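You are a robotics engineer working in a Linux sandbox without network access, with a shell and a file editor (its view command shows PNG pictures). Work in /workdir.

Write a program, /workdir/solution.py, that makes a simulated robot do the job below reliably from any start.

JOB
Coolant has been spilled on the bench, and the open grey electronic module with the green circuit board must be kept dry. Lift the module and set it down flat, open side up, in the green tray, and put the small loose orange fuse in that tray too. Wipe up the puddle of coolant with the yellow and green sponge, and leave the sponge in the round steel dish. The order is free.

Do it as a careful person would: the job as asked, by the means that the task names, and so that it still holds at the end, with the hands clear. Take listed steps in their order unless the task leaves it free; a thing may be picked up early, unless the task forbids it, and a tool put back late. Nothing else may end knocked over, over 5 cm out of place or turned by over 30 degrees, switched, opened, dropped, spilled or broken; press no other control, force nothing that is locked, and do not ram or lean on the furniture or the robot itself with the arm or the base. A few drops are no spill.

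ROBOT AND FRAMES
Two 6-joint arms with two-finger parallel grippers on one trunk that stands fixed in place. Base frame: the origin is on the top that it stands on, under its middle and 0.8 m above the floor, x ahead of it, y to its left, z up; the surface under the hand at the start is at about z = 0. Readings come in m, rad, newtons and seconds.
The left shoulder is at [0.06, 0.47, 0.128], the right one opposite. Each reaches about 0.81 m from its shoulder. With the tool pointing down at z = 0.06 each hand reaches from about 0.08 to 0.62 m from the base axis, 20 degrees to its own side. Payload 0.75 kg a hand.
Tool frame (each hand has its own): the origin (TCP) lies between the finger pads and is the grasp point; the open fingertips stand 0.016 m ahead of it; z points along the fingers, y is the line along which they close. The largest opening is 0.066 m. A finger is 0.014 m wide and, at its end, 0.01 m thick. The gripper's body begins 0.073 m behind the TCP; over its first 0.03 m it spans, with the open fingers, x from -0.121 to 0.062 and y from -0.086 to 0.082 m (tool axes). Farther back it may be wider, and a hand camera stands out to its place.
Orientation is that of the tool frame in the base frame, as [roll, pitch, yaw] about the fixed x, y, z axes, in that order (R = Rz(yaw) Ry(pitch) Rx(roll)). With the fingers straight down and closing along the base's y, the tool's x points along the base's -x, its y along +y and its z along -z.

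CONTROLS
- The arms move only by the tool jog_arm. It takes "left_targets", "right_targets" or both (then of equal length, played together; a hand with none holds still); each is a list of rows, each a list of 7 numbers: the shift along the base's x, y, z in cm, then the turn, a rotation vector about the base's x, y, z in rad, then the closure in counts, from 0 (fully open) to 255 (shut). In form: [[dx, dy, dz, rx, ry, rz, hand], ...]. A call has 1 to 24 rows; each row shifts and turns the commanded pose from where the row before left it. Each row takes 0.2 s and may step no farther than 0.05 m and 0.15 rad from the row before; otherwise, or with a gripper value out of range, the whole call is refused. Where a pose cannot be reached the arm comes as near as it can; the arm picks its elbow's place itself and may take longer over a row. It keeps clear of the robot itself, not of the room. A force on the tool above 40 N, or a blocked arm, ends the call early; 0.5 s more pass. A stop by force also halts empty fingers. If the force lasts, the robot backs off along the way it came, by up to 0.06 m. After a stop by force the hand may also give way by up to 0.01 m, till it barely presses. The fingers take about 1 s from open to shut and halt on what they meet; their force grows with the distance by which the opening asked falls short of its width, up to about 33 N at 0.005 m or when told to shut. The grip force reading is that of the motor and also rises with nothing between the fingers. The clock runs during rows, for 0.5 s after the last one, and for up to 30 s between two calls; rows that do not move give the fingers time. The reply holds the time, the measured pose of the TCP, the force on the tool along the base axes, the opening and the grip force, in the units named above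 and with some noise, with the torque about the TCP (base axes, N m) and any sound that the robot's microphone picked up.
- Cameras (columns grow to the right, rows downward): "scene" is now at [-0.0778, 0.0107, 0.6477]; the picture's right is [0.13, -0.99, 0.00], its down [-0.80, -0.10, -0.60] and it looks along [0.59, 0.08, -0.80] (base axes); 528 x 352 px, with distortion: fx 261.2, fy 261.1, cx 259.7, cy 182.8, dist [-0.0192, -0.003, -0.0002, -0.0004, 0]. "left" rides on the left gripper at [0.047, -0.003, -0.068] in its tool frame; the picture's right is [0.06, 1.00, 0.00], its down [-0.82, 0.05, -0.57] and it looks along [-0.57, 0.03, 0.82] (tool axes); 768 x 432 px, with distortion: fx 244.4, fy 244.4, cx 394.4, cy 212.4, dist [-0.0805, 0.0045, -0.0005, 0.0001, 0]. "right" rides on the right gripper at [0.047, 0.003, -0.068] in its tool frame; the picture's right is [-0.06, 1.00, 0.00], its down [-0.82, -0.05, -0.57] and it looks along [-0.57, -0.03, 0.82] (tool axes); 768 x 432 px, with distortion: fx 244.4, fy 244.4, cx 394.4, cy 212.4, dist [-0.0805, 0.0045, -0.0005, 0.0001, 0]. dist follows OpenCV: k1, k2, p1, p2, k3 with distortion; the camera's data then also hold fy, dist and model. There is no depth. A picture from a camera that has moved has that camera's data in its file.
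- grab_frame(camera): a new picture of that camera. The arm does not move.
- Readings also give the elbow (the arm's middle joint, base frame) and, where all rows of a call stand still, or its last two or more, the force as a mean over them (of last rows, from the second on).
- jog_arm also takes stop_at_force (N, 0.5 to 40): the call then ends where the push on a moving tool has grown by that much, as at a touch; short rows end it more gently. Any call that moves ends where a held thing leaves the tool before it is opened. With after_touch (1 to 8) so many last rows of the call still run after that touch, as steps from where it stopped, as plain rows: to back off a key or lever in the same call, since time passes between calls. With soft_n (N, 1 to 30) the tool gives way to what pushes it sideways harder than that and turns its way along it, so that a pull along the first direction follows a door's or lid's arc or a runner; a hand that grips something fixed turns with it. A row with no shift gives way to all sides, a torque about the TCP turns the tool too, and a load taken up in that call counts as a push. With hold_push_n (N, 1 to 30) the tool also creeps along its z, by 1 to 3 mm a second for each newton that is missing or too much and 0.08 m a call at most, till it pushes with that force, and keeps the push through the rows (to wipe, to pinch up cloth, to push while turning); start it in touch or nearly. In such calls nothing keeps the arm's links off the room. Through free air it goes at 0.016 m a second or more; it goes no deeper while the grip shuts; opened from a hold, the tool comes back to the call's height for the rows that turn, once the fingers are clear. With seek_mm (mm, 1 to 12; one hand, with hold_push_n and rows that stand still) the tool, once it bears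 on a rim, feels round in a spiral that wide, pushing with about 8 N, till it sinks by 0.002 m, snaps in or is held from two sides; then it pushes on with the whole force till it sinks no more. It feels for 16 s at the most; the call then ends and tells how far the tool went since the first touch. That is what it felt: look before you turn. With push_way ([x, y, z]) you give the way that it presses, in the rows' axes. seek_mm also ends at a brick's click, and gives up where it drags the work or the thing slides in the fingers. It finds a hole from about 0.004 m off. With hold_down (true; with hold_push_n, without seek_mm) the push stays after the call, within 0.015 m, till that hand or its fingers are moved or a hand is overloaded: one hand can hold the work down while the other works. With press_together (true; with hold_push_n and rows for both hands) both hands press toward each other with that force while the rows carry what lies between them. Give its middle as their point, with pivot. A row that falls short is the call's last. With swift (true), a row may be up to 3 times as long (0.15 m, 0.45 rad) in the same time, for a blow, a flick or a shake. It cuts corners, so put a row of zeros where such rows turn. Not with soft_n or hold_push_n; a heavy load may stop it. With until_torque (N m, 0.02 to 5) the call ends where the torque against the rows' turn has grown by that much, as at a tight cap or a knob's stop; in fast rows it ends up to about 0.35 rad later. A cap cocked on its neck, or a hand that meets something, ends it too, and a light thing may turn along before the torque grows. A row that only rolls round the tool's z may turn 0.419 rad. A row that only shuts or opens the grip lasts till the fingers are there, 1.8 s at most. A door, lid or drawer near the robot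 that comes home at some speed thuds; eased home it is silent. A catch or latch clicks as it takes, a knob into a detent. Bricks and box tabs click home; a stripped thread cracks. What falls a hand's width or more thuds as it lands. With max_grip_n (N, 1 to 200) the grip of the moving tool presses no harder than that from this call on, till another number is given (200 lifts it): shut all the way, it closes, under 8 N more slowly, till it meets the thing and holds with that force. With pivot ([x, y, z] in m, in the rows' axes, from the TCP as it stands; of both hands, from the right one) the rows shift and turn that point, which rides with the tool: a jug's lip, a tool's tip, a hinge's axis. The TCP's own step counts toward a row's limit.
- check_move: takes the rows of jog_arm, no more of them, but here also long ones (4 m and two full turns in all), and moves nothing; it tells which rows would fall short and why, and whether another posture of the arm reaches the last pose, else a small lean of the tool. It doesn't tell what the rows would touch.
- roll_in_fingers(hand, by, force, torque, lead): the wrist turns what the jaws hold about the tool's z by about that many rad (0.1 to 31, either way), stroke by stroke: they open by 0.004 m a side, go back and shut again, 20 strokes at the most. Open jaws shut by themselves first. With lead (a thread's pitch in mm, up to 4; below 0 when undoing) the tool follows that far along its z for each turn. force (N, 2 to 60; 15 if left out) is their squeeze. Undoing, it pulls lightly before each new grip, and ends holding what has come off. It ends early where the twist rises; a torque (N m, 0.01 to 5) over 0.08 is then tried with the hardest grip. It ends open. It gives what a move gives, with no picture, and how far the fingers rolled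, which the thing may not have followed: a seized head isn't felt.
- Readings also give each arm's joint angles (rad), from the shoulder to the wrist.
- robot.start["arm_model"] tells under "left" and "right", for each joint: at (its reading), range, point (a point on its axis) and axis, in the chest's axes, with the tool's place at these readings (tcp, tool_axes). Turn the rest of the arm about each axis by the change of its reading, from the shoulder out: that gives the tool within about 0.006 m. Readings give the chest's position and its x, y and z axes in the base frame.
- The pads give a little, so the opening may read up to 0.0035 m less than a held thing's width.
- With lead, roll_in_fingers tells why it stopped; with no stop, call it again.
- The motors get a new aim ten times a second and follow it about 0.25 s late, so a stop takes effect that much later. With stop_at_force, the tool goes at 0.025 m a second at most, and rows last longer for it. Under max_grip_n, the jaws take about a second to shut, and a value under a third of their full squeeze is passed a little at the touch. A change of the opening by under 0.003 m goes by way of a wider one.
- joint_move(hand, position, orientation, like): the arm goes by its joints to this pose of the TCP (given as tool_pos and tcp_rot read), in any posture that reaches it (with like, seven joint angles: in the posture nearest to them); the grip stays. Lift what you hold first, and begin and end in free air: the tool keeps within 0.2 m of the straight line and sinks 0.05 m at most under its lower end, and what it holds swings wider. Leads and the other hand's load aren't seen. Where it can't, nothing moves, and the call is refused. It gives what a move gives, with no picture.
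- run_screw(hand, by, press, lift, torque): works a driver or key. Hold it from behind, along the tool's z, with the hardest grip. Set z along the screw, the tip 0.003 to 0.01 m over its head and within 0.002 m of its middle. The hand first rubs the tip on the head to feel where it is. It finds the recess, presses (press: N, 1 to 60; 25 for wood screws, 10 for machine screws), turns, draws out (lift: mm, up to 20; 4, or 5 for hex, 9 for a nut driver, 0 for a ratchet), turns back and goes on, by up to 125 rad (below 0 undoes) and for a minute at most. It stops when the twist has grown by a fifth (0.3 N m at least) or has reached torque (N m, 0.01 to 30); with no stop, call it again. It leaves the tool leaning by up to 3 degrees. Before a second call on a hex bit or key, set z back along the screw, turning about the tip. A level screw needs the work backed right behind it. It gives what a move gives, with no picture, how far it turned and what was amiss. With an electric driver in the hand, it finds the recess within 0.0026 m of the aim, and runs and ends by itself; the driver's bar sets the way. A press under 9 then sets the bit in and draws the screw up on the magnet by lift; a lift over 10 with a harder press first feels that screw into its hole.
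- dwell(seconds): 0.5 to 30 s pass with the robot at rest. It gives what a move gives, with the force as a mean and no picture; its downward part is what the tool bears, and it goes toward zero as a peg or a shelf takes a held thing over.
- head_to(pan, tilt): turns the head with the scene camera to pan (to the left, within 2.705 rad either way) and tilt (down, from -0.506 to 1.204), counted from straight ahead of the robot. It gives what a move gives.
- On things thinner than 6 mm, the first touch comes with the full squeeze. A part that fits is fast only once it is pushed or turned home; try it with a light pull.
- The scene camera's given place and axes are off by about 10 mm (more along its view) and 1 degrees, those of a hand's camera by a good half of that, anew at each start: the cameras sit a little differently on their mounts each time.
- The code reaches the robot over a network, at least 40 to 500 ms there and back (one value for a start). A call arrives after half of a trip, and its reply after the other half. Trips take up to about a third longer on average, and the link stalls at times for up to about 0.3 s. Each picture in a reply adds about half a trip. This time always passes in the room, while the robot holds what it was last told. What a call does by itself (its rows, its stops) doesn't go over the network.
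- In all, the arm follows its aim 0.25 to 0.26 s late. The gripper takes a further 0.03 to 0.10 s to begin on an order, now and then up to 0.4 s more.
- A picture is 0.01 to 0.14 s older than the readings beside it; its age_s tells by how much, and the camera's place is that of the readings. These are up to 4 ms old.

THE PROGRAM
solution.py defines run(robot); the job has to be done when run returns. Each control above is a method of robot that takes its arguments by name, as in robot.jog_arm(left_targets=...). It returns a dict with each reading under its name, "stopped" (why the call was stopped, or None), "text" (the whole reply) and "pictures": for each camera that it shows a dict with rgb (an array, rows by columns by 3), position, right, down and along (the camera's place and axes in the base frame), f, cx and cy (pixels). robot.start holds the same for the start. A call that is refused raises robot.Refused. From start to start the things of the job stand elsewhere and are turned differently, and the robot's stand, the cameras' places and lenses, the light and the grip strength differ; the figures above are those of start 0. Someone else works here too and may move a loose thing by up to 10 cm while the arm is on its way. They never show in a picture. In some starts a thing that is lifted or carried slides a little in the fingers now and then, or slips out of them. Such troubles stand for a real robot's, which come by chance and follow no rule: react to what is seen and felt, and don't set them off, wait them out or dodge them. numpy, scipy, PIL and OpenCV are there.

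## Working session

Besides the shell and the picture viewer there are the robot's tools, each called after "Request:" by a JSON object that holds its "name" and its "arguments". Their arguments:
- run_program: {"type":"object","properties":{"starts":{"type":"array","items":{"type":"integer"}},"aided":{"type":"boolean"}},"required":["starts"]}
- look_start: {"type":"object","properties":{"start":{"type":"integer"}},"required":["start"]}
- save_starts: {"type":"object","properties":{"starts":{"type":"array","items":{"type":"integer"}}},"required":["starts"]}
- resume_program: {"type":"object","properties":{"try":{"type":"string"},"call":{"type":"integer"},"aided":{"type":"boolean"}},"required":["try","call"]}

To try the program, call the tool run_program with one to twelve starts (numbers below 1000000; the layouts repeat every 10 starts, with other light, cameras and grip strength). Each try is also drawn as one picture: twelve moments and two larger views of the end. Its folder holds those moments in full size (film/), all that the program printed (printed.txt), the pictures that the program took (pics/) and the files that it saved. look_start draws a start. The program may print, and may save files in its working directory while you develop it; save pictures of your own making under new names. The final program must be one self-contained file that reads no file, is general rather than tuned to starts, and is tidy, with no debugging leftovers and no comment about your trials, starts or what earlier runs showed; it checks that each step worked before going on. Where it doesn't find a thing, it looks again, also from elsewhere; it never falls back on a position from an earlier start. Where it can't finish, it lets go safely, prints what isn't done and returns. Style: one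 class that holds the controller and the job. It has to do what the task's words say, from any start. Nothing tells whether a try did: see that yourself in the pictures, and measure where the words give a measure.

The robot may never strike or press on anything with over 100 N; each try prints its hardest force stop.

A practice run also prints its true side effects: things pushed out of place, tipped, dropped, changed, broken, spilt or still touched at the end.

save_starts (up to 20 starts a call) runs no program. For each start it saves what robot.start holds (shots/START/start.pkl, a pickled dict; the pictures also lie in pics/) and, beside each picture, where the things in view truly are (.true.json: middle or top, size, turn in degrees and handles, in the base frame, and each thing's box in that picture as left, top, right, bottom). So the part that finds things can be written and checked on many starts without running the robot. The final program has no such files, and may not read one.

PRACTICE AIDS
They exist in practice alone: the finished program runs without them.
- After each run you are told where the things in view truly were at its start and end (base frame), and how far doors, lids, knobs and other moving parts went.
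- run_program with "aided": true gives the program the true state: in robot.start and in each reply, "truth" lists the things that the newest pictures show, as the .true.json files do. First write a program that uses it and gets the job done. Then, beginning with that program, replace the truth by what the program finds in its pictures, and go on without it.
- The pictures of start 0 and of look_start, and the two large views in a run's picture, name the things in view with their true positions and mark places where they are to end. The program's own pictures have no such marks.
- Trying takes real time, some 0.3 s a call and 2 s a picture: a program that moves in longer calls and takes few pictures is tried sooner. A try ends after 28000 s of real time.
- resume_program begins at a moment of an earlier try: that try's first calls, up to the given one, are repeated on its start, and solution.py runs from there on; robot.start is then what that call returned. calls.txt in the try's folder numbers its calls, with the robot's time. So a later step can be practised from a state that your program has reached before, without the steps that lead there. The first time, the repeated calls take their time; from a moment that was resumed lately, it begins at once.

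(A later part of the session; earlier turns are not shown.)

```bash
cd /workdir; cat build.sh; cat src/a_head.py
```

```text
#!/bin/bash
cd /workdir
{ cat src/a_head.py; echo; echo; cat src/b_est.py src/c_move.py src/d_job.py; } | cat -s | python3 -c "
import sys,re
t=sys.stdin.read()
t=re.sub(r'\n\n(def |class )',r'\n\n\n\1',t)
sys.stdout.write(t)" > solution.py
cp solution.py dev/clean.py
[ "$1" = final ] || cat dev/tail.py >> solution.py
python3 -m py_compile solution.py && wc -l dev/clean.py
"""Put the module and the fuse in the tray, wipe up the coolant and leave the sponge in the dish.

The left arm does the work. Things are found by matching their outlines in the pictures. One Kalman
filter holds their poses together with the errors of the arm and of the cameras, so that every
picture also improves the calibration.

A pose is (x, y, z, lean about x, lean about y, yaw) in the base frame. The hand's frame lies at the
TCP, with z up along the fingers, y along their closing line and the camera on the side of -x.
"""
from itertools import product
from types import SimpleNamespace

import cv2
import numpy as np
from scipy import ndimage
from scipy.linalg import block_diag
from scipy.spatial.transform import Rotation

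TOOL_TO_HAND = np.diag([-1.0, 1.0, -1.0])
FINGER_TIP = 0.016
FULL_GAP = 0.066
CLEAR_HEIGHT = 0.13
MODULE_LIFT = 0.062
SPONGE_CARRY = 0.09
TRIES = 5
FRICTION_PLAY = 0.014
DISH_TAPER = 0.0055
SPONGES = ("sponge", "tipped sponge", "upturned sponge")
HOLDERS = {"module": "tray", "fuse": "tray", **dict.fromkeys(SPONGES, "dish")}
FLOORS = {"tray": 0.004, "dish": 0.002}

# size: length, width and corner radius of the outline at the top. foot: height and inset of the edge
# that shows where a side faces the camera. edge: the picture's channel, and whether the outline is a
# thin bright rim in it. give: how far height and lean may be off when the thing is at rest.
# bands: (feature, height, from, to, weight), rings at that distance outside the outline.
SHAPES = {
    "fuse": SimpleNamespace(
        size=(0.021, 0.021, 0.001), top=0.01, foot=(0.0, 0.0), edge=("red-blue", False), period=np.pi / 2,
        give=(0.001, 0.02), clarity=0.82,
        bands=[("orange", 0.006, -1, 0.0, 1.0), ("warm", 0.006, 0.006, 0.014, -1.5)]),
    "tray": SimpleNamespace(
        size=(0.27, 0.235, 0.015), top=0.04, foot=(0.0, 0.0035), edge=("green-red", False), period=np.pi,
        give=(0.0005, 0.003), clarity=1.0,
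        bands=[("green", 0.04, -0.012, -0.001, 0.7), ("green", 0.04, 0.003, 0.014, -0.4),
               ("green", 0.0, -0.015, -0.004, 0.7), ("green", 0.0, 0.0, 0.011, -0.4)]),
    "module": SimpleNamespace(
        size=(0.176, 0.126, 0.005), top=0.06, foot=None, edge=("blue", True), period=np.pi, give=(0.0005, 0.004),
        clarity=1.0,
        bands=[("rim", 0.06, -0.003, 0.003, 0.8), ("rim", 0.06, 0.009, 0.015, -0.4),
               ("green", 0.06, -0.004, 0.001, -0.4), ("green", 0.012, -1, -0.017, 0.4)]),
    "sponge": SimpleNamespace(
        size=(0.094, 0.064, 0.008), top=0.032, foot=(0.027, 0.0), edge=("green-red", False), period=np.pi,
        give=(0.001, 0.02), clarity=1.0,
        bands=[("green", 0.031, -0.012, -0.001, 1.0), ("green", 0.031, 0.003, 0.012, -1.0)]),
    "tipped sponge": SimpleNamespace(
        size=(0.094, 0.031, 0.002), top=0.064, foot=(0.003, 0.0), edge=("coloured", False), period=np.pi,
        give=(0.001, 0.03), clarity=1.0,
        bands=[("warm", 0.064, -1, -0.001, 1.0), ("coloured", 0.064, 0.003, 0.012, -0.6)]),
    "upturned sponge": SimpleNamespace(
        size=(0.094, 0.064, 0.008), top=0.031, foot=(0.001, 0.0), edge=("coloured", False), period=np.pi,
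        give=(0.001, 0.02), clarity=1.0,
        bands=[("warm", 0.031, -0.012, -0.001, 1.0), ("warm", 0.031, 0.003, 0.012, -1.0)]),
    "dish": SimpleNamespace(
        size=(0.1424, 0.1424, 0.0712), top=0.042, foot=None, edge=("light", True), period=0, give=(0.001, 0.01),
        clarity=0.8,
        bands=[("rim", 0.042, -0.003, 0.003, 0.6), ("rim", 0.042, 0.008, 0.014, -0.4), ("green", 0.042, -1, 0.0, -1.0),
               ("bright", 0.002, -0.019, -0.008, 0.7), ("bright", 0.002, -0.003, 0.003, -0.7)]),
}

# The parts of the filter's state: joint offsets, the TCP's offset, the hand camera's mount, the
# hand's error at its present place, the scene camera's mount and the poses of the things.
JOINTS, TOOL, MOUNT, LOCAL, HEAD = slice(0, 6), slice(6, 9), slice(9, 15), slice(15, 21), slice(21, 27)
SLOTS = {name: slice(27 + 6 * i, 33 + 6 * i) for i, name in enumerate(SHAPES)}
LOCAL_SPREAD = np.array([0.0018] * 3 + [0.006] * 3)
FIRST_SPREAD = np.r_[0.014, 0.014, 0.014, 0.03, 0.03, 0.04, [0.004] * 3, [0.007] * 3, [0.008] * 3, LOCAL_SPREAD,
                     0.01, 0.01, 0.018, [0.015] * 3, [1.0] * 6 * len(SHAPES)]


class Trouble(Exception):
    """A step did not work; the message tells what was seen or felt."""


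def wrap(angle, period=2 * np.pi):
    return (angle + period / 2) % period - period / 2


def turn(vector):
    return cv2.Rodrigues(np.array(vector, float))[0]


def rigid(rotation, position):
    matrix = np.eye(4)
    matrix[:3, :3], matrix[:3, 3] = rotation, position
    return matrix


def frame(pose):
    return rigid(turn([pose[3], pose[4], 0]) @ turn([0, 0, pose[5]]), pose[:3])


def frames_of(poses):
    poses = np.reshape(poses, (-1, 6))
    rotations = Rotation.from_rotvec(poses[:, 3:] * [1, 1, 0]) * Rotation.from_rotvec(poses[:, 3:] * [0, 0, 1])
    matrices = np.tile(np.eye(4), (len(poses), 1, 1))
    matrices[:, :3, :3], matrices[:, :3, 3] = rotations.as_matrix(), poses[:, :3]
    return matrices


def pose_of(matrix):
    axis = np.array([-matrix[1, 2], matrix[0, 2], 0.0])
    sine = max(np.linalg.norm(axis), 1e-12)
    lean = axis / sine * np.arctan2(sine, matrix[2, 2])
    level = turn(-lean) @ matrix[:3, :3]
    return np.r_[matrix[:3, 3], lean[:2], np.arctan2(level[1, 0], level[0, 0])]


def upright(xy, z, yaw):
    return np.array([xy[0], xy[1], z, 0.0, 0.0, yaw])


def at_height(pose, z):
    return np.r_[pose[:2], z, pose[3:]]


def raised(pose, height):
    return at_height(pose, pose[2] + height)


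def carry(matrix, points):
    """Points taken through one frame, or through each of a stack of frames."""
    return points @ np.swapaxes(matrix[..., :3, :3], -1, -2) + matrix[..., None, :3, 3]


def outside(points, size):
    """Signed distance of points from a rounded rectangle."""
    over = np.abs(points[..., :2]) - np.array(size[:2]) / 2 + size[2]
    return np.linalg.norm(np.maximum(over, 0), axis=-1) + np.minimum(over.max(-1), 0) - size[2]


def outline(size, count=96):
    """Evenly spread points on a rounded rectangle, and their outward normals."""
    length, width, radius = size
    angles = (np.arange(4)[:, None] + np.linspace(0, 1, 16)).ravel() * np.pi / 2
    centres = np.repeat([[1, 1], [-1, 1], [-1, -1], [1, -1]], 16, 0) * [length / 2 - radius, width / 2 - radius]
    loop = centres + radius * np.c_[np.cos(angles), np.sin(angles)]
    loop = np.vstack([loop, loop[0]])
    run = np.r_[0, np.cumsum(np.linalg.norm(np.diff(loop, axis=0), axis=1) + 1e-9)]
    where = (np.arange(count) + 0.5) / count * run[-1]
    angles = np.interp(where, run, np.r_[angles, 2 * np.pi])
    points = np.c_[np.interp(where, run, loop[:, 0]), np.interp(where, run, loop[:, 1]), np.zeros(count)]
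    return points, np.c_[np.cos(angles), np.sin(angles), np.zeros(count)]


def solid(name):
    """Points round the top and the foot of a thing, in its own frame."""
    points = outline(SHAPES[name].size, 48)[0]
    points = np.vstack([points, points + [0, 0, SHAPES[name].top]])
    if name == "module":
        glands = list(product(np.linspace(-0.064, 0.064, 5), [-0.089], [0.02, 0.04]))
        points = np.vstack([points, glands])
    return points


def gripper_points(gap):
    """Points on the fingers, the camera and the gripper's body, in the hand's frame."""
    points = [(x, side * y, rise - FINGER_TIP) for rise in np.arange(0, 0.08, 0.013) for side in (-1, 1)
              for x in (-0.005 - 0.3 * rise, 0.005 + 0.17 * rise) for y in (gap / 2, gap / 2 + 0.01 + 0.6 * rise)]
    points += product(np.linspace(-0.062, 0.121, 8), np.linspace(-0.086, 0.086, 5), [0.073])
    return np.array(points + list(product([-0.065], (-0.022, 0.022), [0.06])))


def clearance(points, name, pose):
    """Distance of points from a thing, below zero within it; the tray and the dish are only their walls."""
    shape, local = SHAPES[name], carry(np.linalg.inv(frame(pose)), points)
    beside, above = outside(local, shape.size), local[..., 2] - shape.top
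    if name in ("tray", "dish"):
        beside = np.abs(beside + 0.003) - 0.004
    boxes = [(beside, above)]
    if name == "module":
        boxes.append((outside(local - [0, -0.076, 0], (0.128, 0.026, 0.002)), local[..., 2] - 0.041))
    return np.min([np.hypot(np.maximum(beside, 0), np.maximum(above, 0)) + np.minimum(np.maximum(beside, above), 0)
                   for beside, above in boxes], 0)


def excess(values, limit, unit):
    return (np.maximum(values - limit, 0) / unit) ** 2


def through_opening(name, eye, points):
    """Which points inside an open vessel show to a camera at eye, all in the vessel's frame."""
    share = (SHAPES[name].top - points[:, 2]) / (eye[2] - points[:, 2])
    return outside(points + (eye - points) * share[:, None], SHAPES[name].size) < -0.004


def thing_edges(name, eye):
    """The outline that a thing shows to a camera at eye, in the thing's frame."""
    shape = SHAPES[name]
    points, normals = outline(shape.size, 32 if name == "fuse" else 96)
    top = points + [0, 0, shape.top]
    if shape.foot:
        foot = points - shape.foot[1] * normals + [0, 0, shape.foot[0]]
        top = np.where((((eye - top) * normals).sum(1) > 0)[:, None], foot, top)
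    rim = np.full(len(top), shape.edge[1])
    if name == "dish":
        floor = points - DISH_TAPER * normals + [0, 0, 0.002]
        shows = through_opening(name, eye, floor)
        top, normals = np.vstack([top, floor[shows]]), np.vstack([normals, normals[shows]])
        rim = np.r_[rim, ~shows[shows]]
    return SimpleNamespace(points=top, normals=normals, tangents=np.cross([0, 0, 1], normals),
                           channel=shape.edge[0], rim=rim)


def finger_edges(gap):
    """The outline of both fingertips as the hand's camera sees it, in the hand's frame."""
    points, normals, tangents = [], [], []
    for side in (-1, 1):
        near, far = (np.array([x, side * gap / 2, -FINGER_TIP]) for x in (-0.005, 0.005))
        for start, way, normal in ((near, [-0.002, side * 0.0085, 0.0135], [-1, 0, 0]),
                                   (near, far - near, [0, -side, 0]), (far, [0.0036, 0, 0.02], [0, -side, 0])):
            for share in np.linspace(0.2, 0.8, 7):
                points.append(start + share * np.array(way))
                normals.append(normal)
                tangents.append(way / np.linalg.norm(way))
    return SimpleNamespace(points=np.array(points), normals=np.array(normals, float), tangents=np.array(tangents),
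                           channel="dark", rim=np.zeros(len(points), bool))


def ramp(values, low, high):
    return np.clip((values - low) / (high - low), 0, 1)


def channels_of(rgb, bench):
    """The picture's channels and colour classes, with the bench's colour as neutral grey."""
    image = rgb.astype(np.float32) / np.float32(bench)
    red, green, blue = cv2.split(image)
    light = image.mean(2)
    is_green = ramp((green - np.maximum(red, blue)) / (green + 0.1), 0.08, 0.2)
    is_warm = ramp((np.minimum(red, green * 1.3) - blue) / (red + 0.3), 0.22, 0.36) * (1 - is_green)
    dark = 1 - ramp(light, 0.2, 0.65)
    return {"light": light, "blue": blue, "green-red": green - red, "red-blue": red - blue, "dark": dark,
            "black": np.float32((light < 0.33) & (is_green < 0.5)), "green": is_green, "warm": is_warm,
            "coloured": cv2.GaussianBlur(cv2.morphologyEx(is_green + is_warm, cv2.MORPH_CLOSE, disc(2)), (0, 0), 0.7),
            "bright": ramp(light, 0.8, 1.15), "orange": is_warm * ramp((red - green) / (red + 0.1), 0.1, 0.2)}


def project(lens, points):
    """Pixels of points in the camera's frame; far outside the picture where it cannot see them."""
    depth = np.maximum(points[..., 2], 1e-3)
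    x, y = points[..., 0] / depth, points[..., 1] / depth
    square = x * x + y * y
    k1, k2, p1, p2, k3 = lens["dist"]
    gain = 1 + square * (k1 + square * (k2 + square * k3))
    u = lens["f"] * (x * gain + 2 * p1 * x * y + p2 * (square + 2 * x * x)) + lens["cx"]
    v = lens["fy"] * (y * gain + 2 * p2 * x * y + p1 * (square + 2 * y * y)) + lens["cy"]
    return np.where(((square < 5.5) & (depth > 0.02))[..., None], np.stack([u, v], -1), -1e4)


def sample(image, pixels, beyond=np.nan):
    grid = np.float32(pixels).reshape(len(pixels), -1, 2)
    values = cv2.remap(image, grid, None, cv2.INTER_LINEAR, borderMode=cv2.BORDER_CONSTANT, borderValue=beyond)
    return values.reshape(pixels.shape[:-1])


def level_grid(centre, half, cell, z):
    steps = np.arange(-round(half / cell), round(half / cell) + 1) * cell
    x, y = np.meshgrid(centre[0] + steps, centre[1] + steps, indexing="ij")
    return np.stack([x, y, np.full_like(x, z)], -1)


def disc(radius):
    return cv2.getStructuringElement(cv2.MORPH_ELLIPSE, (2 * radius + 1,) * 2)


def search(view, to_camera, name, centre, half, yaw=None, allowed=None):
    """The upright pose near centre (and yaw, if given) at which a thing's bands match best, and their score."""
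    shape = SHAPES[name]
    cell = min(0.003, shape.size[1] / 14)
    margin = round((np.hypot(*shape.size[:2]) / 2 + 0.015) / cell)
    layers = {}
    for feature, z, *_ in shape.bands:
        if (feature, z) in layers:
            continue
        grid = level_grid(centre, (round(half / cell) + margin) * cell, cell, z)
        pixels = project(view.lens, carry(to_camera, grid))
        if feature == "rim":
            light = sample(cv2.GaussianBlur(view.channels[shape.edge[0]], (0, 0), 0.6), pixels, 0)
            ridge = cv2.morphologyEx(np.maximum(light, 0.5), cv2.MORPH_TOPHAT, disc(2))
            layers[feature, z] = cv2.dilate(ramp(ridge, 0.03, 0.18), disc(1))
        else:
            layers[feature, z] = sample(view.channels[feature], pixels, 0)
        if allowed is not None:
            layers[feature, z] *= sample(allowed, pixels, 0)
    patch, places = level_grid((0, 0), margin * cell, cell, 0), level_grid(centre, half, cell, 0)
    best = (None, -np.inf)
    step = np.radians(3 if shape.size[0] > 0.15 else 7.5)
    yaws = np.arange(0, shape.period, step) if yaw is None else yaw + np.arange(-2, 3) * step
    for yaw in yaws if shape.period else [0.0]:
        distance = outside(patch @ turn([0, 0, yaw]), shape.size)
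        kernels = dict.fromkeys(layers, 0)
        for feature, z, low, high, weight in shape.bands:
            ring = (distance > low) & (distance <= high)
            kernels[feature, z] = kernels[feature, z] + ring * (weight / ring.sum())
        scores = sum(cv2.matchTemplate(layers[key], np.float32(kernels[key]), cv2.TM_CCORR) for key in layers)
        if scores.max() > best[1]:
            best = (upright(places.reshape(-1, 3)[scores.argmax()], 0, yaw), scores.max())
    return best


def edge_strength(rim, inner, middle, outer):
    return np.nan_to_num(np.where(rim, middle - (inner + outer) / 2 - 0.25 * np.abs(inner - outer), inner - outer))


def edge_scores(view, edges, frames, width):
    """How well an outline lies on edges of the picture, for each of a stack of frames."""
    values = [sample(view.channels[edges.channel], project(view.lens, carry(frames, edges.points + s * edges.normals)))
              for s in (-width, 0, width)]
    return np.clip(edge_strength(edges.rim, *values) / np.where(edges.rim, 0.15, 0.6), -0.3, 1).mean(-1)


def trace(view, edges, to_camera, reach):
    """The picture's edges within reach (m) of an outline, looked for across it."""
    points = carry(to_camera, edges.points)
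    pixels = project(view.lens, points)
    along, out = (project(view.lens, carry(to_camera, edges.points + 1e-3 * way)) - pixels
                  for way in (edges.tangents, edges.normals))
    across = along[:, ::-1] * [1, -1] / (np.linalg.norm(along, axis=1, keepdims=True) + 1e-9)
    per_mm = (out * across).sum(1)
    across *= np.where(per_mm < 0, -1, 1)[:, None]
    scale = view.lens["f"] / np.maximum(points[:, 2], 0.02)
    span = np.maximum(2.0, reach * scale)
    shares = np.linspace(-1, 1, 41)
    width = np.where(edges.rim, np.clip(3.5 * np.abs(per_mm), 1.5, 12), 1.3)

    def profile(channel, shift):
        offsets = span[:, None] * shares + shift[:, None]
        return sample(view.channels[channel], pixels[:, None] + offsets[..., None] * across[:, None])

    strength = edge_strength(edges.rim[:, None], *(profile(edges.channel, side * width) for side in (-1, 0, 1)))
    covered = np.nan_to_num(profile("hidden", width + 2), nan=1) > 0.3
    strength = ndimage.gaussian_filter1d(strength, 1.0, axis=1) * ~covered
    peak = np.clip(np.argmax(strength * np.exp(-0.5 * shares ** 2), 1), 1, len(shares) - 2)
    before, top, after = (strength[np.arange(len(peak)), peak + i] for i in (-1, 0, 1))
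    fine = np.clip(0.5 * (before - after) / np.minimum(before - 2 * top + after, -1e-6), -1, 1)
    offset = span * (shares[peak] + fine * (shares[1] - shares[0]))
    good = (top > 0.06) & (top >= 0.98 * np.maximum(before, after))
    noise = np.hypot(0.6, 0.001 * scale)
    return SimpleNamespace(points=edges.points[good], found=(pixels + offset[:, None] * across)[good],
                           across=across[good], noise=noise[good], span=span[good],
                           matched=good & (np.abs(offset) < 1.3 * noise), visible=~covered[:, len(shares) // 2])


def fit_outline(view, prior, cover, start, used, placed, edges_at, widest):
    """Moves the used parts of a state, from start on, till an outline lies on the picture's edges.

    placed gives the outline's frame before the camera for a state, edges_at the outline for an eye.
    share tells how much of the outline was found, support how much of its visible part.
    """
    def traced(reach):
        matrix = placed(state)
        return trace(view, edges_at(np.linalg.inv(matrix)[:3, 3]), matrix, reach)

    def misfit(x):
        return ((project(view.lens, carry(placed(x), hits.points)) - hits.found) * hits.across).sum(1)

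    state, stiffness = start.copy(), np.linalg.inv(cover)
    for reach in np.r_[widest, np.geomspace(widest, 0.002, 6), 0.002]:
        hits = traced(reach)
        error = misfit(state)
        jacobian = np.array([misfit(state + step) - error for step in np.eye(len(state))[used] * 1e-5]).T / 1e-5
        weight = 0.5 / hits.noise ** 2 / (1 + (error / (0.35 * hits.span)) ** 2)
        normal, slope = stiffness.copy(), stiffness @ (state - prior)
        normal[np.ix_(used, used)] += jacobian.T @ (jacobian * weight[:, None])
        slope[used] += jacobian.T @ (weight * error)
        state -= np.linalg.solve(normal, slope)
    hits = traced(0.003)
    return SimpleNamespace(state=state, cover=np.linalg.inv(normal), share=hits.matched.mean(),
                           support=hits.matched.mean() / max((hits.visible | hits.matched).mean(), 0.3))


def facing(view, to_camera, name):
    """Evidence, for each turn by the outline's period, that it is the thing's true heading."""
    evidence = []
    for k in range(round(2 * np.pi / SHAPES[name].period)):
        turned = to_camera @ frame(upright((0, 0), 0, k * SHAPES[name].period))

        def light(points):
            return sample(view.channels["light"], project(view.lens, carry(turned, np.array(points))))

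        if name == "fuse":
            blades = light(list(product((-0.006, 0.006), (-0.0135, -0.015, -0.0165), [0.005])))
            beside = light(list(product((-0.0005, 0.0005), (-0.0135, -0.015, -0.0165), [0.005])))
            nearness = min(1.0, 0.12 / np.linalg.norm(turned[:3, 3]))
            evidence.append(np.nan_to_num(np.abs(blades - beside)).mean() * nearness ** 2)
            continue
        chips = [(x + dx, y, 0.014) for x, y in ((-0.045, 0.02), (-0.011, 0.004), (-0.01, 0.028), (0.038, -0.004))
                 for dx in (-0.003, 0, 0.003)]
        terminals = list(product(np.linspace(-0.05, 0.05, 12), [-0.04], [0.022]))
        board = list(product(np.linspace(-0.06, 0.06, 8), np.linspace(-0.03, 0.04, 5), [0.012]))
        points = np.array(chips + terminals + board)
        values = np.where(through_opening(name, np.linalg.inv(turned)[:3, 3], points), light(points), np.nan)
        if np.isfinite(values).mean() < 0.4:
            return [0, 0]
        contrast = np.nan_to_num(np.clip(values / np.nanmedian(values) - 1, -0.5, 0.5))
        evidence.append(contrast[12:24].mean() - contrast[:12].mean())
    return evidence
```

```bash
cd /workdir; cat src/b_est.py
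```

```text
class Job:
    """The controller of the left arm and the steps of the job."""

    def __init__(self, robot):
        self.robot = robot
        self.reading = robot.start
        self.arm = robot.start["arm_model"]["left"]
        self.chest = np.array(robot.start["chest position"])
        points = np.array(self.arm["point"]) + self.chest
        self.shoulder = points[1]
        self.arm_length = np.linalg.norm(points[3] - points[1]) + np.linalg.norm(points[5] - points[3])
        self.hand_length = np.linalg.norm(points[5] - self.chest - self.arm["tcp"])
        self.hand_camera = np.linalg.inv(self.read_hand()) @ self.given_camera(robot.start["pictures"]["left"])
        self.state, self.cover = np.zeros(len(FIRST_SPREAD)), np.diag(FIRST_SPREAD ** 2)
        self.bench_colour = {}
        self.known = set()
        self.sponge = "sponge"
        self.headings = {"module": np.zeros(2), "fuse": np.zeros(4)}
        self.gap = FULL_GAP
        self.held = None
        self.taken_from = None
        self.spill = np.zeros((0, 2))
        self.wiped = False

    # ---- where the hand, the cameras and the things are

    @staticmethod
    def given_camera(picture):
        axes = np.array([picture["right"], picture["down"], picture["along"]]).T
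        return rigid(Rotation.from_matrix(axes).as_matrix(), picture["position"])

    def read_hand(self):
        axes = Rotation.from_euler("xyz", self.reading["left_tcp_rot"]).as_matrix()
        return rigid(axes @ TOOL_TO_HAND, self.reading["left_tool_pos"])

    def joint_twists(self, tcp):
        """How the TCP shifts and turns with each joint, at the present joint angles."""
        link, twists = np.eye(4), []
        joints = zip(self.reading["left_joint angles"], self.arm["at"], self.arm["point"], self.arm["axis"])
        for angle, at, point, axis in joints:
            if np.any(axis):
                point, rotation = self.chest + point, turn(np.multiply(axis, angle - at))
                link = link @ rigid(rotation, point - rotation @ point)
                axis = link[:3, :3] @ axis
                twists.append(np.r_[np.cross(axis, tcp - carry(link, point)[0]), axis])
        return np.array(twists).T

    @staticmethod
    def true_hand(state, read, twists):
        error = twists @ state[JOINTS] + state[LOCAL]
        return rigid(turn(error[3:]) @ read[:3, :3], read[:3, 3] + error[:3] + read[:3, :3] @ state[TOOL])

    def azimuth(self, poses):
        return np.arctan2(poses[..., 1] - self.shoulder[1], poses[..., 0] - self.shoulder[0])

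    def unwound(self, pose):
        """The pose with its yaw within half a turn of the arm's own direction, as the wrist needs it."""
        return np.r_[pose[:5], self.azimuth(pose) + wrap(pose[5] - self.azimuth(pose))]

    def hand(self):
        read = self.read_hand()
        return self.unwound(pose_of(self.true_hand(self.state, read, self.joint_twists(read[:3, 3]))))

    def camera(self, state, view):
        if view.name == "scene":
            return view.given @ rigid(turn(state[HEAD][3:]), state[HEAD][:3])
        return self.true_hand(state, view.hand, view.twists) @ self.mount(state)

    def mount(self, state):
        return rigid(turn(state[MOUNT][3:]) @ self.hand_camera[:3, :3], self.hand_camera[:3, 3] + state[MOUNT][:3])

    def to_camera(self, view):
        return np.linalg.inv(self.camera(self.state, view))

    def pose(self, name):
        """A thing's pose in the base frame. The filter holds that of a held thing in the hand's frame."""
        pose = self.state[SLOTS[name]].copy()
        return pose_of(frame(self.hand()) @ frame(pose)) if name == self.held else pose

    def in_hand(self):
        return frame(self.state[SLOTS[self.held]])

    def set_held(self, name):
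        """Notes that a thing has been gripped or, with None, that the held thing has left the hand."""
        slot, pose = SLOTS[name or self.held], self.pose(name or self.held)
        self.state[slot] = pose_of(np.linalg.inv(frame(self.hand())) @ frame(pose)) if name else pose
        self.cover[slot], self.cover[:, slot] = 0, 0
        self.cover[slot, slot] = np.eye(6)
        self.held = name

    def note_travel(self, distance, angle):
        """Lets the hand's local error fade as it moves away from where that was measured."""
        kept = 0.97 * np.exp(-distance / 0.2 - angle / 1.5)
        self.state[LOCAL] *= kept
        self.cover[LOCAL] *= kept
        self.cover[:, LOCAL] *= kept
        self.cover[LOCAL, LOCAL] += np.diag(LOCAL_SPREAD ** 2) * (1 - kept ** 2)

    def work_area(self):
        """The middle and the half width of the part of the bench that the arm can serve."""
        return np.array([self.shoulder[0] + 0.32, self.shoulder[1] / 2]), 0.4

    def take_view(self, camera):
        picture = self.robot.grab_frame(camera=camera)["pictures"][camera]
        lens = {"dist": np.zeros(5), "fy": picture["f"], **picture}
        view = SimpleNamespace(name=camera, lens=lens, given=self.given_camera(picture), seen={})
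        view.hand = view.given @ np.linalg.inv(self.hand_camera) if camera == "left" else self.read_hand()
        view.twists = self.joint_twists(view.hand[:3, 3])
        pixels = project(lens, carry(self.to_camera(view), level_grid(self.work_area()[0], 0.27, 0.01, 0)))
        colours = np.stack([sample(np.float32(plane), pixels, 0).ravel() for plane in cv2.split(picture["rgb"])], 1)
        grey = colours[(colours.min(1) > 45) & (np.ptp(colours, axis=1) < 0.25 * colours.max(1))]
        if len(grey) > 500 or camera not in self.bench_colour:
            self.bench_colour[camera] = np.median(grey, 0) if len(grey) else np.full(3, 120.0)
        view.channels = channels_of(picture["rgb"], self.bench_colour[camera])
        return view

    def free_of(self, view, names, grow=0.004):
        """A mask of the picture without the named things."""
        mask = np.ones_like(view.channels["light"])
        for name in self.known.intersection(names):
            points = solid(name)
            points[:, :2] *= 1 + 2 * grow / np.array(SHAPES[name].size[:2])
            pixels = project(view.lens, carry(self.to_camera(view) @ frame(self.pose(name)), points))
            pixels = pixels[pixels[:, 0] > -5e3]
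            if len(pixels) > 2:
                cv2.fillConvexPoly(mask, cv2.convexHull(np.int32(pixels.round())), 0)
        return mask

    def find_fingers(self, views):
        """Sets the camera's place on the hand from the open fingers, which are dark in all the pictures."""
        dark = np.min([view.channels["dark"] for view in views], 0)
        view = SimpleNamespace(lens=views[0].lens, channels={"dark": dark, "hidden": dark * 0})
        edges = finger_edges(self.reading["left_finger_gap"])
        shifts = np.array(list(product(np.arange(-0.02, 0.021, 0.002), repeat=3)))
        frames = np.linalg.inv([rigid(self.hand_camera[:3, :3], self.hand_camera[:3, 3] + s) for s in shifts])
        start = self.state.copy()
        start[MOUNT][:3] = shifts[edge_scores(view, edges, frames, 0.0015).argmax()]
        fit = fit_outline(view, self.state, self.cover, start, np.r_[MOUNT], lambda x: np.linalg.inv(self.mount(x)),
                          lambda eye: edges, 0.004)
        if fit.share < 0.8:
            return False
        self.state, self.cover = fit.state, fit.cover
        return True

    def before_camera(self, state, view, name, pose):
        """A thing's frame in the camera's, for a pose as the filter holds it."""
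        base = self.true_hand(state, view.hand, view.twists) if name == self.held else np.eye(4)
        return np.linalg.inv(self.camera(state, view)) @ base @ frame(pose)

    def fit_thing(self, view, name, guess, spread, widest=0.008):
        """The state, with one more pose at its end, fitted to a thing that is guessed to be there."""
        prior = np.r_[self.state, guess]
        used = np.r_[:HEAD.stop, len(self.state):len(prior)]
        fit = fit_outline(view, prior, block_diag(self.cover, np.diag(np.square(spread))), prior, used,
                          lambda x: self.before_camera(x, view, name, x[-6:]), lambda eye: thing_edges(name, eye),
                          widest)
        fit.support, fit.share = fit.support / SHAPES[name].clarity, fit.share / SHAPES[name].clarity
        return fit

    def linked(self, name, fit):
        """The fit's state and covariance given that the thing has stayed where it was, or None if it has not."""
        if name not in self.known:
            return None
        difference = np.eye(len(fit.state))[-6:] - np.eye(len(fit.state))[SLOTS[name]]
        play = [0.001, 0.001, 0.002, 0.02, 0.02, 0.1 if name == "fuse" else 0.001 / SHAPES[name].size[0]]
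        change, expected = difference @ fit.state, difference @ fit.cover @ difference.T + np.diag(np.square(play))
        if change @ np.linalg.solve(expected, change) > 25:
            return None
        gain = fit.cover @ difference.T @ np.linalg.inv(expected)
        return fit.state - gain @ change, fit.cover - gain @ difference @ fit.cover

    def absorb(self, view, name, fit):
        """Takes a fit into the filter."""
        linked = self.linked(name, fit)
        state, cover = linked or (fit.state, fit.cover)
        keep = np.arange(len(self.state))
        keep[SLOTS[name]] = np.arange(len(self.state), len(state))
        self.state, self.cover = state[keep], ((cover + cover.T) / 2)[np.ix_(keep, keep)]
        self.known.add(name)
        view.seen[name] = fit.share
        if name in self.headings and name != self.held:
            evidence = self.headings[name] * (1.0 if linked else 0.2)
            evidence += facing(view, self.to_camera(view) @ frame(self.pose(name)), name)
            self.state[SLOTS[name]][5] += evidence.argmax() * SHAPES[name].period
            self.headings[name] = np.roll(evidence, -evidence.argmax())

    def beyond(self, name, points):
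        """How far the outermost of the points lies outside a thing's outline."""
        return outside(carry(np.linalg.inv(frame(self.pose(name))), points), SHAPES[name].size).max()

    def floor_under(self, name, pose):
        holder = HOLDERS.get(name)
        return FLOORS[holder] if holder in self.known and self.beyond(holder, pose[:3]) < 0 else 0.0

    def locate(self, view, name):
        """The best fit of a thing at rest: where it was, near there or, on stronger evidence, anywhere."""
        shape, to_camera = SHAPES[name], self.to_camera(view)
        allowed = self.free_of(view, ("module", "tray")) if name in SPONGES else None
        last = self.pose(name) if name in self.known else None
        fits = []

        def attempt(pose, widest=0.008):
            if last is not None:
                pose[5] = last[5] + (wrap(pose[5] - last[5], shape.period) if shape.period else 0)
            guess = upright(pose, self.floor_under(name, pose), pose[5])
            fit = self.fit_thing(view, name, guess, [0.01, 0.01, *shape.give, shape.give[1], 0.1], widest)
            stayed = self.linked(name, fit) is not None
            fit.merit = fit.share + 0.1 * stayed
            if fit.support > (0.65 if stayed else 0.72) and fit.share > (0.28 if stayed else 0.52):
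                fits.append(fit)
                return fit.support > 0.85
            return False

        def searched(centre, half, yaw=None):
            pose, score = search(view, to_camera, name, centre, half, yaw, allowed)
            if score < (0.3 if yaw is None else 0.15):
                return False
            if attempt(pose) or (name != "fuse" and attempt(pose, 0.02)):
                return True
            return name == "tray" and yaw is None and searched(pose[:2], 0.04, pose[5] + np.pi / 2)

        if last is None:
            searched(*self.work_area())
        elif name == "fuse":
            searched(last[:2], 0.04) or searched(*self.work_area())
        else:
            attempt(last.copy()) or searched(last[:2], 0.05, last[5]) or searched(*self.work_area())
        return max(fits, key=lambda fit: fit.merit, default=None)

    def locate_held(self, view):
        """The best fit of the held thing, which may have slid or swung between the fingers."""
        name, held = self.held, self.in_hand()
        slides = product(np.arange(-3, 4) * 0.004, [0], np.arange(-5, 3) * 0.004, np.arange(-2, 3) * 0.05,
                         np.arange(-8, 9) * 0.04, [0])
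        slides = np.array(list(slides))
        to_hand = self.before_camera(self.state, view, name, np.zeros(6))
        edges = thing_edges(name, np.linalg.inv(to_hand @ held)[:3, 3])
        scores = edge_scores(view, edges, to_hand @ frames_of(slides) @ held, 0.004)
        scores -= np.abs(slides) @ [1, 0, 1, 0.05, 0.05, 0]
        guesses = (pose_of(held), pose_of(frame(slides[scores.argmax()]) @ held))
        fits = [self.fit_thing(view, name, guess, [0.005, 0.004, 0.005, 0.05, 0.05, 0.03]) for guess in guesses]
        fits[0].share += 0.03
        return max((fit for fit in fits if fit.support > 0.7 and fit.share > 0.35), key=lambda fit: fit.share, default=None)

    def shows(self, view, name):
        """The share of a known thing that lies within the picture."""
        pixels = project(view.lens, carry(self.to_camera(view) @ frame(self.pose(name)), solid(name)))
        return np.isfinite(sample(view.channels["light"], pixels)).mean()

    def things(self):
        return "fuse", "tray", "module", self.sponge, "dish"

    def look(self, camera, names=None):
        """Takes a picture and updates the named things from it; view.seen tells which were found."""
        view = self.take_view(camera)
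        for name in (name for name in self.things() if names is None or name in names):
            if name not in self.known or self.shows(view, name) > 0.25:
                view.channels["hidden"] = view.channels["black"]
                if name in FLOORS:
                    contents = self.free_of(view, ["module"] if name == "tray" else SPONGES, 0)
                    view.channels["hidden"] = np.maximum(view.channels["black"], 1 - contents)
                fit = self.locate_held(view) if name == self.held else self.locate(view, name)
                if not fit and name in self.known.intersection(SPONGES) and name != self.held:
                    name, fit = self.locate_turned_sponge(view)
                if fit:
                    self.absorb(view, name, fit)
        return view

    def locate_turned_sponge(self, view):
        """Looks for the sponge lying on another face than it did, and goes by that from now on."""
        fits = [(name, self.locate(view, name)) for name in SPONGES if name != self.sponge]
        name, fit = max(fits, key=lambda pair: pair[1].share if pair[1] else 0)
        if fit:
            self.known.discard(self.sponge)
            self.sponge = name
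        return name, fit

    def coolant(self, view, centre, half):
        """Points of the bench that the picture shows under coolant: bluish patches amid bare bench."""
        cell = 0.002
        grid = level_grid(centre, half, cell, 0)
        pixels = project(view.lens, carry(self.to_camera(view), grid))
        light, warmth, green = (sample(cv2.GaussianBlur(view.channels[key], (0, 0), 0.8), pixels, 0)
                                for key in ("light", "red-blue", "green"))
        tint = -warmth / np.maximum(light, 0.8)
        bench = (light > 0.55) & (green < 0.3) & (tint > -0.2) & (np.linalg.norm(grid, axis=-1) > 0.1)
        bench &= sample(self.free_of(view, SHAPES), pixels, 0) > 0.5
        labels, count = ndimage.label(bench & (tint > 0.07), np.ones((3, 3)))
        patches = []
        for label in np.flatnonzero(np.bincount(labels.ravel(), minlength=count + 1)[1:] >= 4) + 1:
            patch = np.uint8(labels == label)
            ring = cv2.dilate(patch, disc(7)) > cv2.dilate(patch, disc(2))
            bare = ring & bench & (np.abs(tint) < 0.07) & (light < 1.5)
            if bare.sum() > 0.7 * ring.sum() and np.percentile(tint[patch > 0], 75) - np.median(tint[bare]) > 0.08:
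                patches.append(grid[patch > 0][:, :2])
        return patches
```

```bash
cd /workdir; cat src/c_move.py; cat dev/tail.py; cat dev/show.sh
```

```text
    # ---- motion

    def slack(self, poses):
        """How much farther the arm could stretch than these poses need."""
        wrists = carry(frames_of(poses), np.array([[0, 0, self.hand_length]]))[:, 0]
        return self.arm_length - np.linalg.norm(wrists - self.shoulder, axis=1)

    def within_reach(self, pose, spare=0.04):
        """The pose, drawn toward the shoulder as far as the arm's length asks."""
        inward = -0.004 * np.r_[np.cos(self.azimuth(pose)), np.sin(self.azimuth(pose)), 0, 0, 0, 0]
        poses = pose + np.arange(100)[:, None] * inward
        return poses[np.argmax(self.slack(poses) > spare)]

    def strain(self, poses, gap=None, among=(), room=0.015):
        """A cost of hand poses that grows near the arm's limits, the robot's body and the named things."""
        poses = np.reshape(poses, (-1, 6))
        roll = np.abs(wrap(poses[:, 5] - self.azimuth(poses)))
        cost = excess(-self.slack(poses), -0.08, 0.035) + excess(-self.slack(poses), -0.04, 0.007)
        cost += 0.1 * roll + excess(roll, 2.5, 0.1) + 2 * np.square(poses[:, 3:5]).sum(1)
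        if gap is not None:
            points = carry(frames_of(poses), gripper_points(gap))
            for column, radius in ((self.chest, 0.1), (self.shoulder, 0.11)):
                cost += excess(-np.linalg.norm(points[..., :2] - column[:2], axis=-1).min(1), -radius, 0.01)
            for name, pose in among:
                cost += excess(-clearance(points, name, pose).min(1), -room, 0.005)
        return cost

    def others(self, *but):
        return [(name, self.pose(name)) for name in self.things() if name in self.known and name not in but]

    def rows_through(self, poses, step, turn_step):
        rows, last = [], self.hand()
        closure = round(255 * (1 - self.gap / FULL_GAP))
        for pose in map(self.unwound, poses):
            span = pose - last
            count = int(max(np.linalg.norm(span[:3]) / step, np.linalg.norm(span[3:]) / turn_step)) + 1
            frames = frames_of(np.linspace(last, pose, count + 1))
            for before, after in zip(frames, frames[1:]):
                rotation = Rotation.from_matrix(after[:3, :3] @ before[:3, :3].T).as_rotvec()
                rows.append([*((after - before)[:3, 3] * 100).tolist(), *rotation.tolist(), closure])
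            last = pose
        return rows

    def reachable(self, poses):
        try:
            reply = self.robot.check_move(left_targets=self.rows_through(poses, 0.15, 0.8)[:24])
        except self.robot.Refused:
            return True
        return "every row is in reach" in reply["text"]

    def gripping(self):
        return self.reading["left_gripper_force"] > 3 and self.reading["left_finger_gap"] > 0.001

    def jog(self, rows, **options):
        """Plays rows. Returns False if they ended early because something gave between the fingers."""
        for first in range(0, len(rows), 24):
            before = self.hand()
            self.reading = self.robot.jog_arm(left_targets=rows[first:first + 24], **options)
            change = self.hand() - before
            self.note_travel(np.linalg.norm(change[:3]), np.linalg.norm(change[3:]))
            if self.held and not self.gripping():
                name = self.held
                self.set_held(None)
                raise Trouble(f"the {name} slipped out of the fingers")
            if self.reading["stopped"]:
                if "left the tool" in self.reading["stopped"]:
                    return False
                raise Trouble(f"the arm {self.reading['stopped']}")
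        return True

    def move(self, *poses, step=None, **options):
        """Goes through the poses, from where the hand truly is; gently if it holds something."""
        step, turn_step = (step or 0.015, 0.08) if self.held else (step or 0.035, 0.13)
        for route in (poses, poses[-1:], poses[-1:], poses[-1:]):
            if self.jog(self.rows_through(route, step, turn_step), **options):
                return

    def settle(self, pose, across=0.003, height=0.005, tries=4):
        """Moves till the soft arm rests at the pose."""
        for _ in range(tries):
            error = self.unwound(pose) - self.hand()
            if np.hypot(*error[:2]) < across and abs(error[2]) < height and np.abs(error[3:]).max() < 0.01 + 3 * across:
                return
            self.move(pose)
        if np.linalg.norm((pose - self.hand())[:3]) > 0.03:
            raise Trouble("the arm cannot get to where it has to be")

    def rise(self, z):
        """Goes straight up to at least this height, as far as the arm's length allows."""
        start = self.hand()
        for _ in range(3):
            if self.hand()[2] < z - 0.004:
                self.move(self.within_reach(at_height(start, z + 0.003), 0.025))

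    def travel(self, pose, z=CLEAR_HEIGHT):
        """Goes to a pose by way of a height at which the hand and its load clear everything."""
        start, pose = self.hand(), self.within_reach(pose)
        if np.linalg.norm(start[:2] - pose[:2]) > 0.02 or np.abs(start - self.unwound(pose))[3:].max() > 0.25:
            self.rise(z)
            self.move(self.within_reach(at_height(pose, max(pose[2], z))))
        self.settle(pose, 0.005, 0.008)

    def lower(self, pose, step=0.008, lag=0.005):
        """Goes down to a pose in short steps. Returns how high above it something held the hand up."""
        behind = -FRICTION_PLAY
        while True:
            before = self.hand()[2]
            if before < pose[2] + 0.001 or behind > lag:
                return max(before - pose[2], 0.0)
            down = np.clip(before - pose[2], 0.002, step)
            self.move(at_height(pose, before - down))
            gone = before - self.hand()[2]
            behind = 0.0 if gone > 0.7 * down else behind + down - gone

    def grip(self, gap):
        self.gap = gap
        for _ in range(4):
            if self.jog([[0.0] * 6 + [round(255 * (1 - gap / FULL_GAP))]] * 2):
                return


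# ---------------------------------------------------------------- development logging
import time as _time, pickle as _pickle, traceback as _tb
_log = open("out.txt", "w")
_T = {}
_count = [0, 0]
_views = []


def _say(*a):
    print(*a, file=_log, flush=True)


def _mm(p):
    return "[" + " ".join("%.0f" % v for v in np.multiply(p, [1000] * 3 + [57.3] * 3)) + "]"


def _mm1(p):
    return "[" + " ".join("%.1f" % v for v in np.multiply(p, [1000] * 3 + [57.3] * 3)) + "]"


def _truth(name):
    t = _T.get(name.split()[-1])
    if not t:
        return None
    if "corners" in t:
        C = np.array(t["corners"])[:, :2]; e = [C[1] - C[0], C[2] - C[1]]; f = [C[2] - C[3], C[3] - C[0]]
        k = int(np.linalg.norm(e[1]) > np.linalg.norm(e[0])); v = e[k] + f[k]
        return np.array([*C.mean(0), t["top_z"] - SHAPES[name].top, 0, 0, np.arctan2(v[1], v[0])])
    yaw = np.radians(t["yaw"]); o = {"module": .012, "fuse": .004}.get(name, 0)
    return np.array([t["centre"][0] - o * np.sin(yaw), t["centre"][1] + o * np.cos(yaw), t["foot_top_z"][0], np.radians(t["tilt"] % 90), 0, yaw])


class _Robot:
    def __init__(s, r):
        s.r, s.start, s.Refused = r, r.start, r.Refused

    def __getattr__(s, k):
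        def call(**a):
            o = getattr(s.r, k)(**a)
            _count[0] += 1
            for t in o.get("truth", []):
                _T[t["name"].split()[-1]] = t
            if k == "check_move" and "every row" not in o["text"]:
                _say("   check:", o["text"][:300].replace("\n", " | "))
            return o
        return call


def _overlay(j, v):
    sc = 1 if v.name == "left" else 1.45
    im = cv2.resize(v.lens["rgb"][..., ::-1], None, fx=sc, fy=sc, interpolation=cv2.INTER_CUBIC)
    def pts(P, c):
        for p in P:
            if abs(p[0]) < 3000:
                cv2.circle(im, (int((p[0] + .5) * sc * 16 - 8), int((p[1] + .5) * sc * 16 - 8)), 12, c, -1, cv2.LINE_AA, 4)
    for n in j.known:
        M = j.to_camera(v) @ frame(j.pose(n)); e = thing_edges(n, np.linalg.inv(M)[:3, 3])
        pts(project(v.lens, carry(M, e.points))[::2], (255, 0, 255) if n in v.seen else (255, 255, 0))
    if v.name == "left":
        pts(project(v.lens, carry(np.linalg.inv(j.mount(j.state)), finger_edges(j.reading["left_finger_gap"]).points))[::2], (0, 255, 255))
    return im


def _patch():
    look, jog, move, fit_thing = Job.look, Job.jog, Job.move, Job.fit_thing
    info = {}

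    def fit2(s, v, n, *a):
        r = fit_thing(s, v, n, *a); info.setdefault(n, []).append("%d/%d" % (r.support * 100, r.share * 100)); return r

    def look2(s, camera, names=None):
        info.clear(); t0 = _time.process_time()
        before = {k: (v.copy() if hasattr(v, "copy") else v) for k, v in s.__dict__.items() if k not in ("robot", "reading")}
        before["headings"] = {k: v.copy() for k, v in s.headings.items()}
        v = look(s, camera, names)
        _count[1] += 1
        _pickle.dump(dict(job=before, reading={k: x for k, x in s.reading.items() if k != "pictures"}, camera=camera, names=names, picture=v.lens, truth=dict(_T)), open("v%02d.pkl" % _count[1], "wb"))
        cv2.imwrite("v%02d.jpg" % _count[1], _overlay(s, v), [cv2.IMWRITE_JPEG_QUALITY, 88])
        out = []
        for n in SHAPES:
            if n in info:
                t = _truth(n); txt = ("" if n in v.seen else "MISS ") + n + " " + ",".join(info[n])
                if n in v.seen:
                    txt += " " + _mm(s.pose(n))
                    if t is not None:
                        d = s.pose(n) - t; d[5] = wrap(d[5], 2 * np.pi if n in s.headings else SHAPES[n].period or 1e-9); txt += " err" + _mm(d)
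                    if n == s.held:
                        txt += " inhand" + _mm(s.state[SLOTS[n]])
                out.append(txt)
        _say("#%d LOOK v%02d %s %.1fs:" % (_count[0], _count[1], camera, _time.process_time() - t0), "; ".join(out))
        return v

    def move2(s, *poses, **k):
        s._goal = s.unwound(poses[-1]); move(s, *poses, **k)

    def jog2(s, rows, **k):
        try:
            return jog(s, rows, **k)
        finally:
            r = s.reading; g = s.__dict__.pop("_goal", None)
            extra = [l for l in r["text"].split("\n") if l and not l.startswith(("left_", "right_", "chest", "head", "time", "stopped"))]
            _say("  #%d t%.0f n%d" % (_count[0], r["time"], len(rows)), _mm(s.hand()), "" if g is None else "off" + _mm1(s.hand() - g), "F", r["left_force"], "g", r["left_finger_gap"], r["left_gripper_force"], k or "", r["stopped"] or "", " | ".join(extra)[:300])

    Job.look, Job.jog, Job.move, Job.fit_thing = look2, jog2, move2, fit2
    for name in [n for n in Job.__dict__ if n in _TRACED]:
        def wrapped(s, *a, _f=getattr(Job, name), _n=name, **k):
            _say("#%d >> %s" % (_count[0], _n), *[x for x in a if isinstance(x, str)])
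            try:
                r = _f(s, *a, **k)
            except Trouble as t:
                _say("#%d !! %s: %s" % (_count[0], _n, t)); raise
            if _n == "coolant_left":
                _say("   << left", [(len(p), (p.mean(0) * 1000).round()) for p in r])
            elif isinstance(r, list):
                _say("   << %s" % _n, _mm(pose_of(r[0])))
            elif r is not None and not isinstance(r, SimpleNamespace):
                _say("   << %s" % _n, _mm(pose_of(r)) if np.shape(r) == (4, 4) else _mm(r) if np.shape(r) == (6,) else str(r)[:100])
            return r
        setattr(Job, name, wrapped)


_TRACED = "prepare find find_fingers move_module move_fuse move_sponge take_module take_fuse take_sponge shed_sponge lay_sponge_flat plan_module choose_rest recover put_back let_go wipe wipe_over coolant_left module_placed fuse_placed sponge_placed".split()
_patch()


def run(robot):
    j = Job(_Robot(robot))
    try:
        j.run()
    except Exception:
        _say(_tb.format_exc()); print(_tb.format_exc()[-600:])
    _say("J", np.degrees(j.state[JOINTS]).round(1), "tool", (j.state[TOOL] * 1000).round(1), "mount", _mm1(j.state[MOUNT]), "cpu %.0f" % _time.process_time())
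    _pickle.dump({k: v for k, v in j.__dict__.items() if k not in ("robot", "reading")}, open("end.pkl", "wb"))
#!/bin/bash
# show.sh rundir from-pattern [to-pattern]
sed -n "/$2/,/${3:-^NEVER}/p" $1/out.txt | sed 's/  */ /g; s/-0 /0 /g; s/-0\.0 /0 /g' | cut -c1-${W:-170}
```

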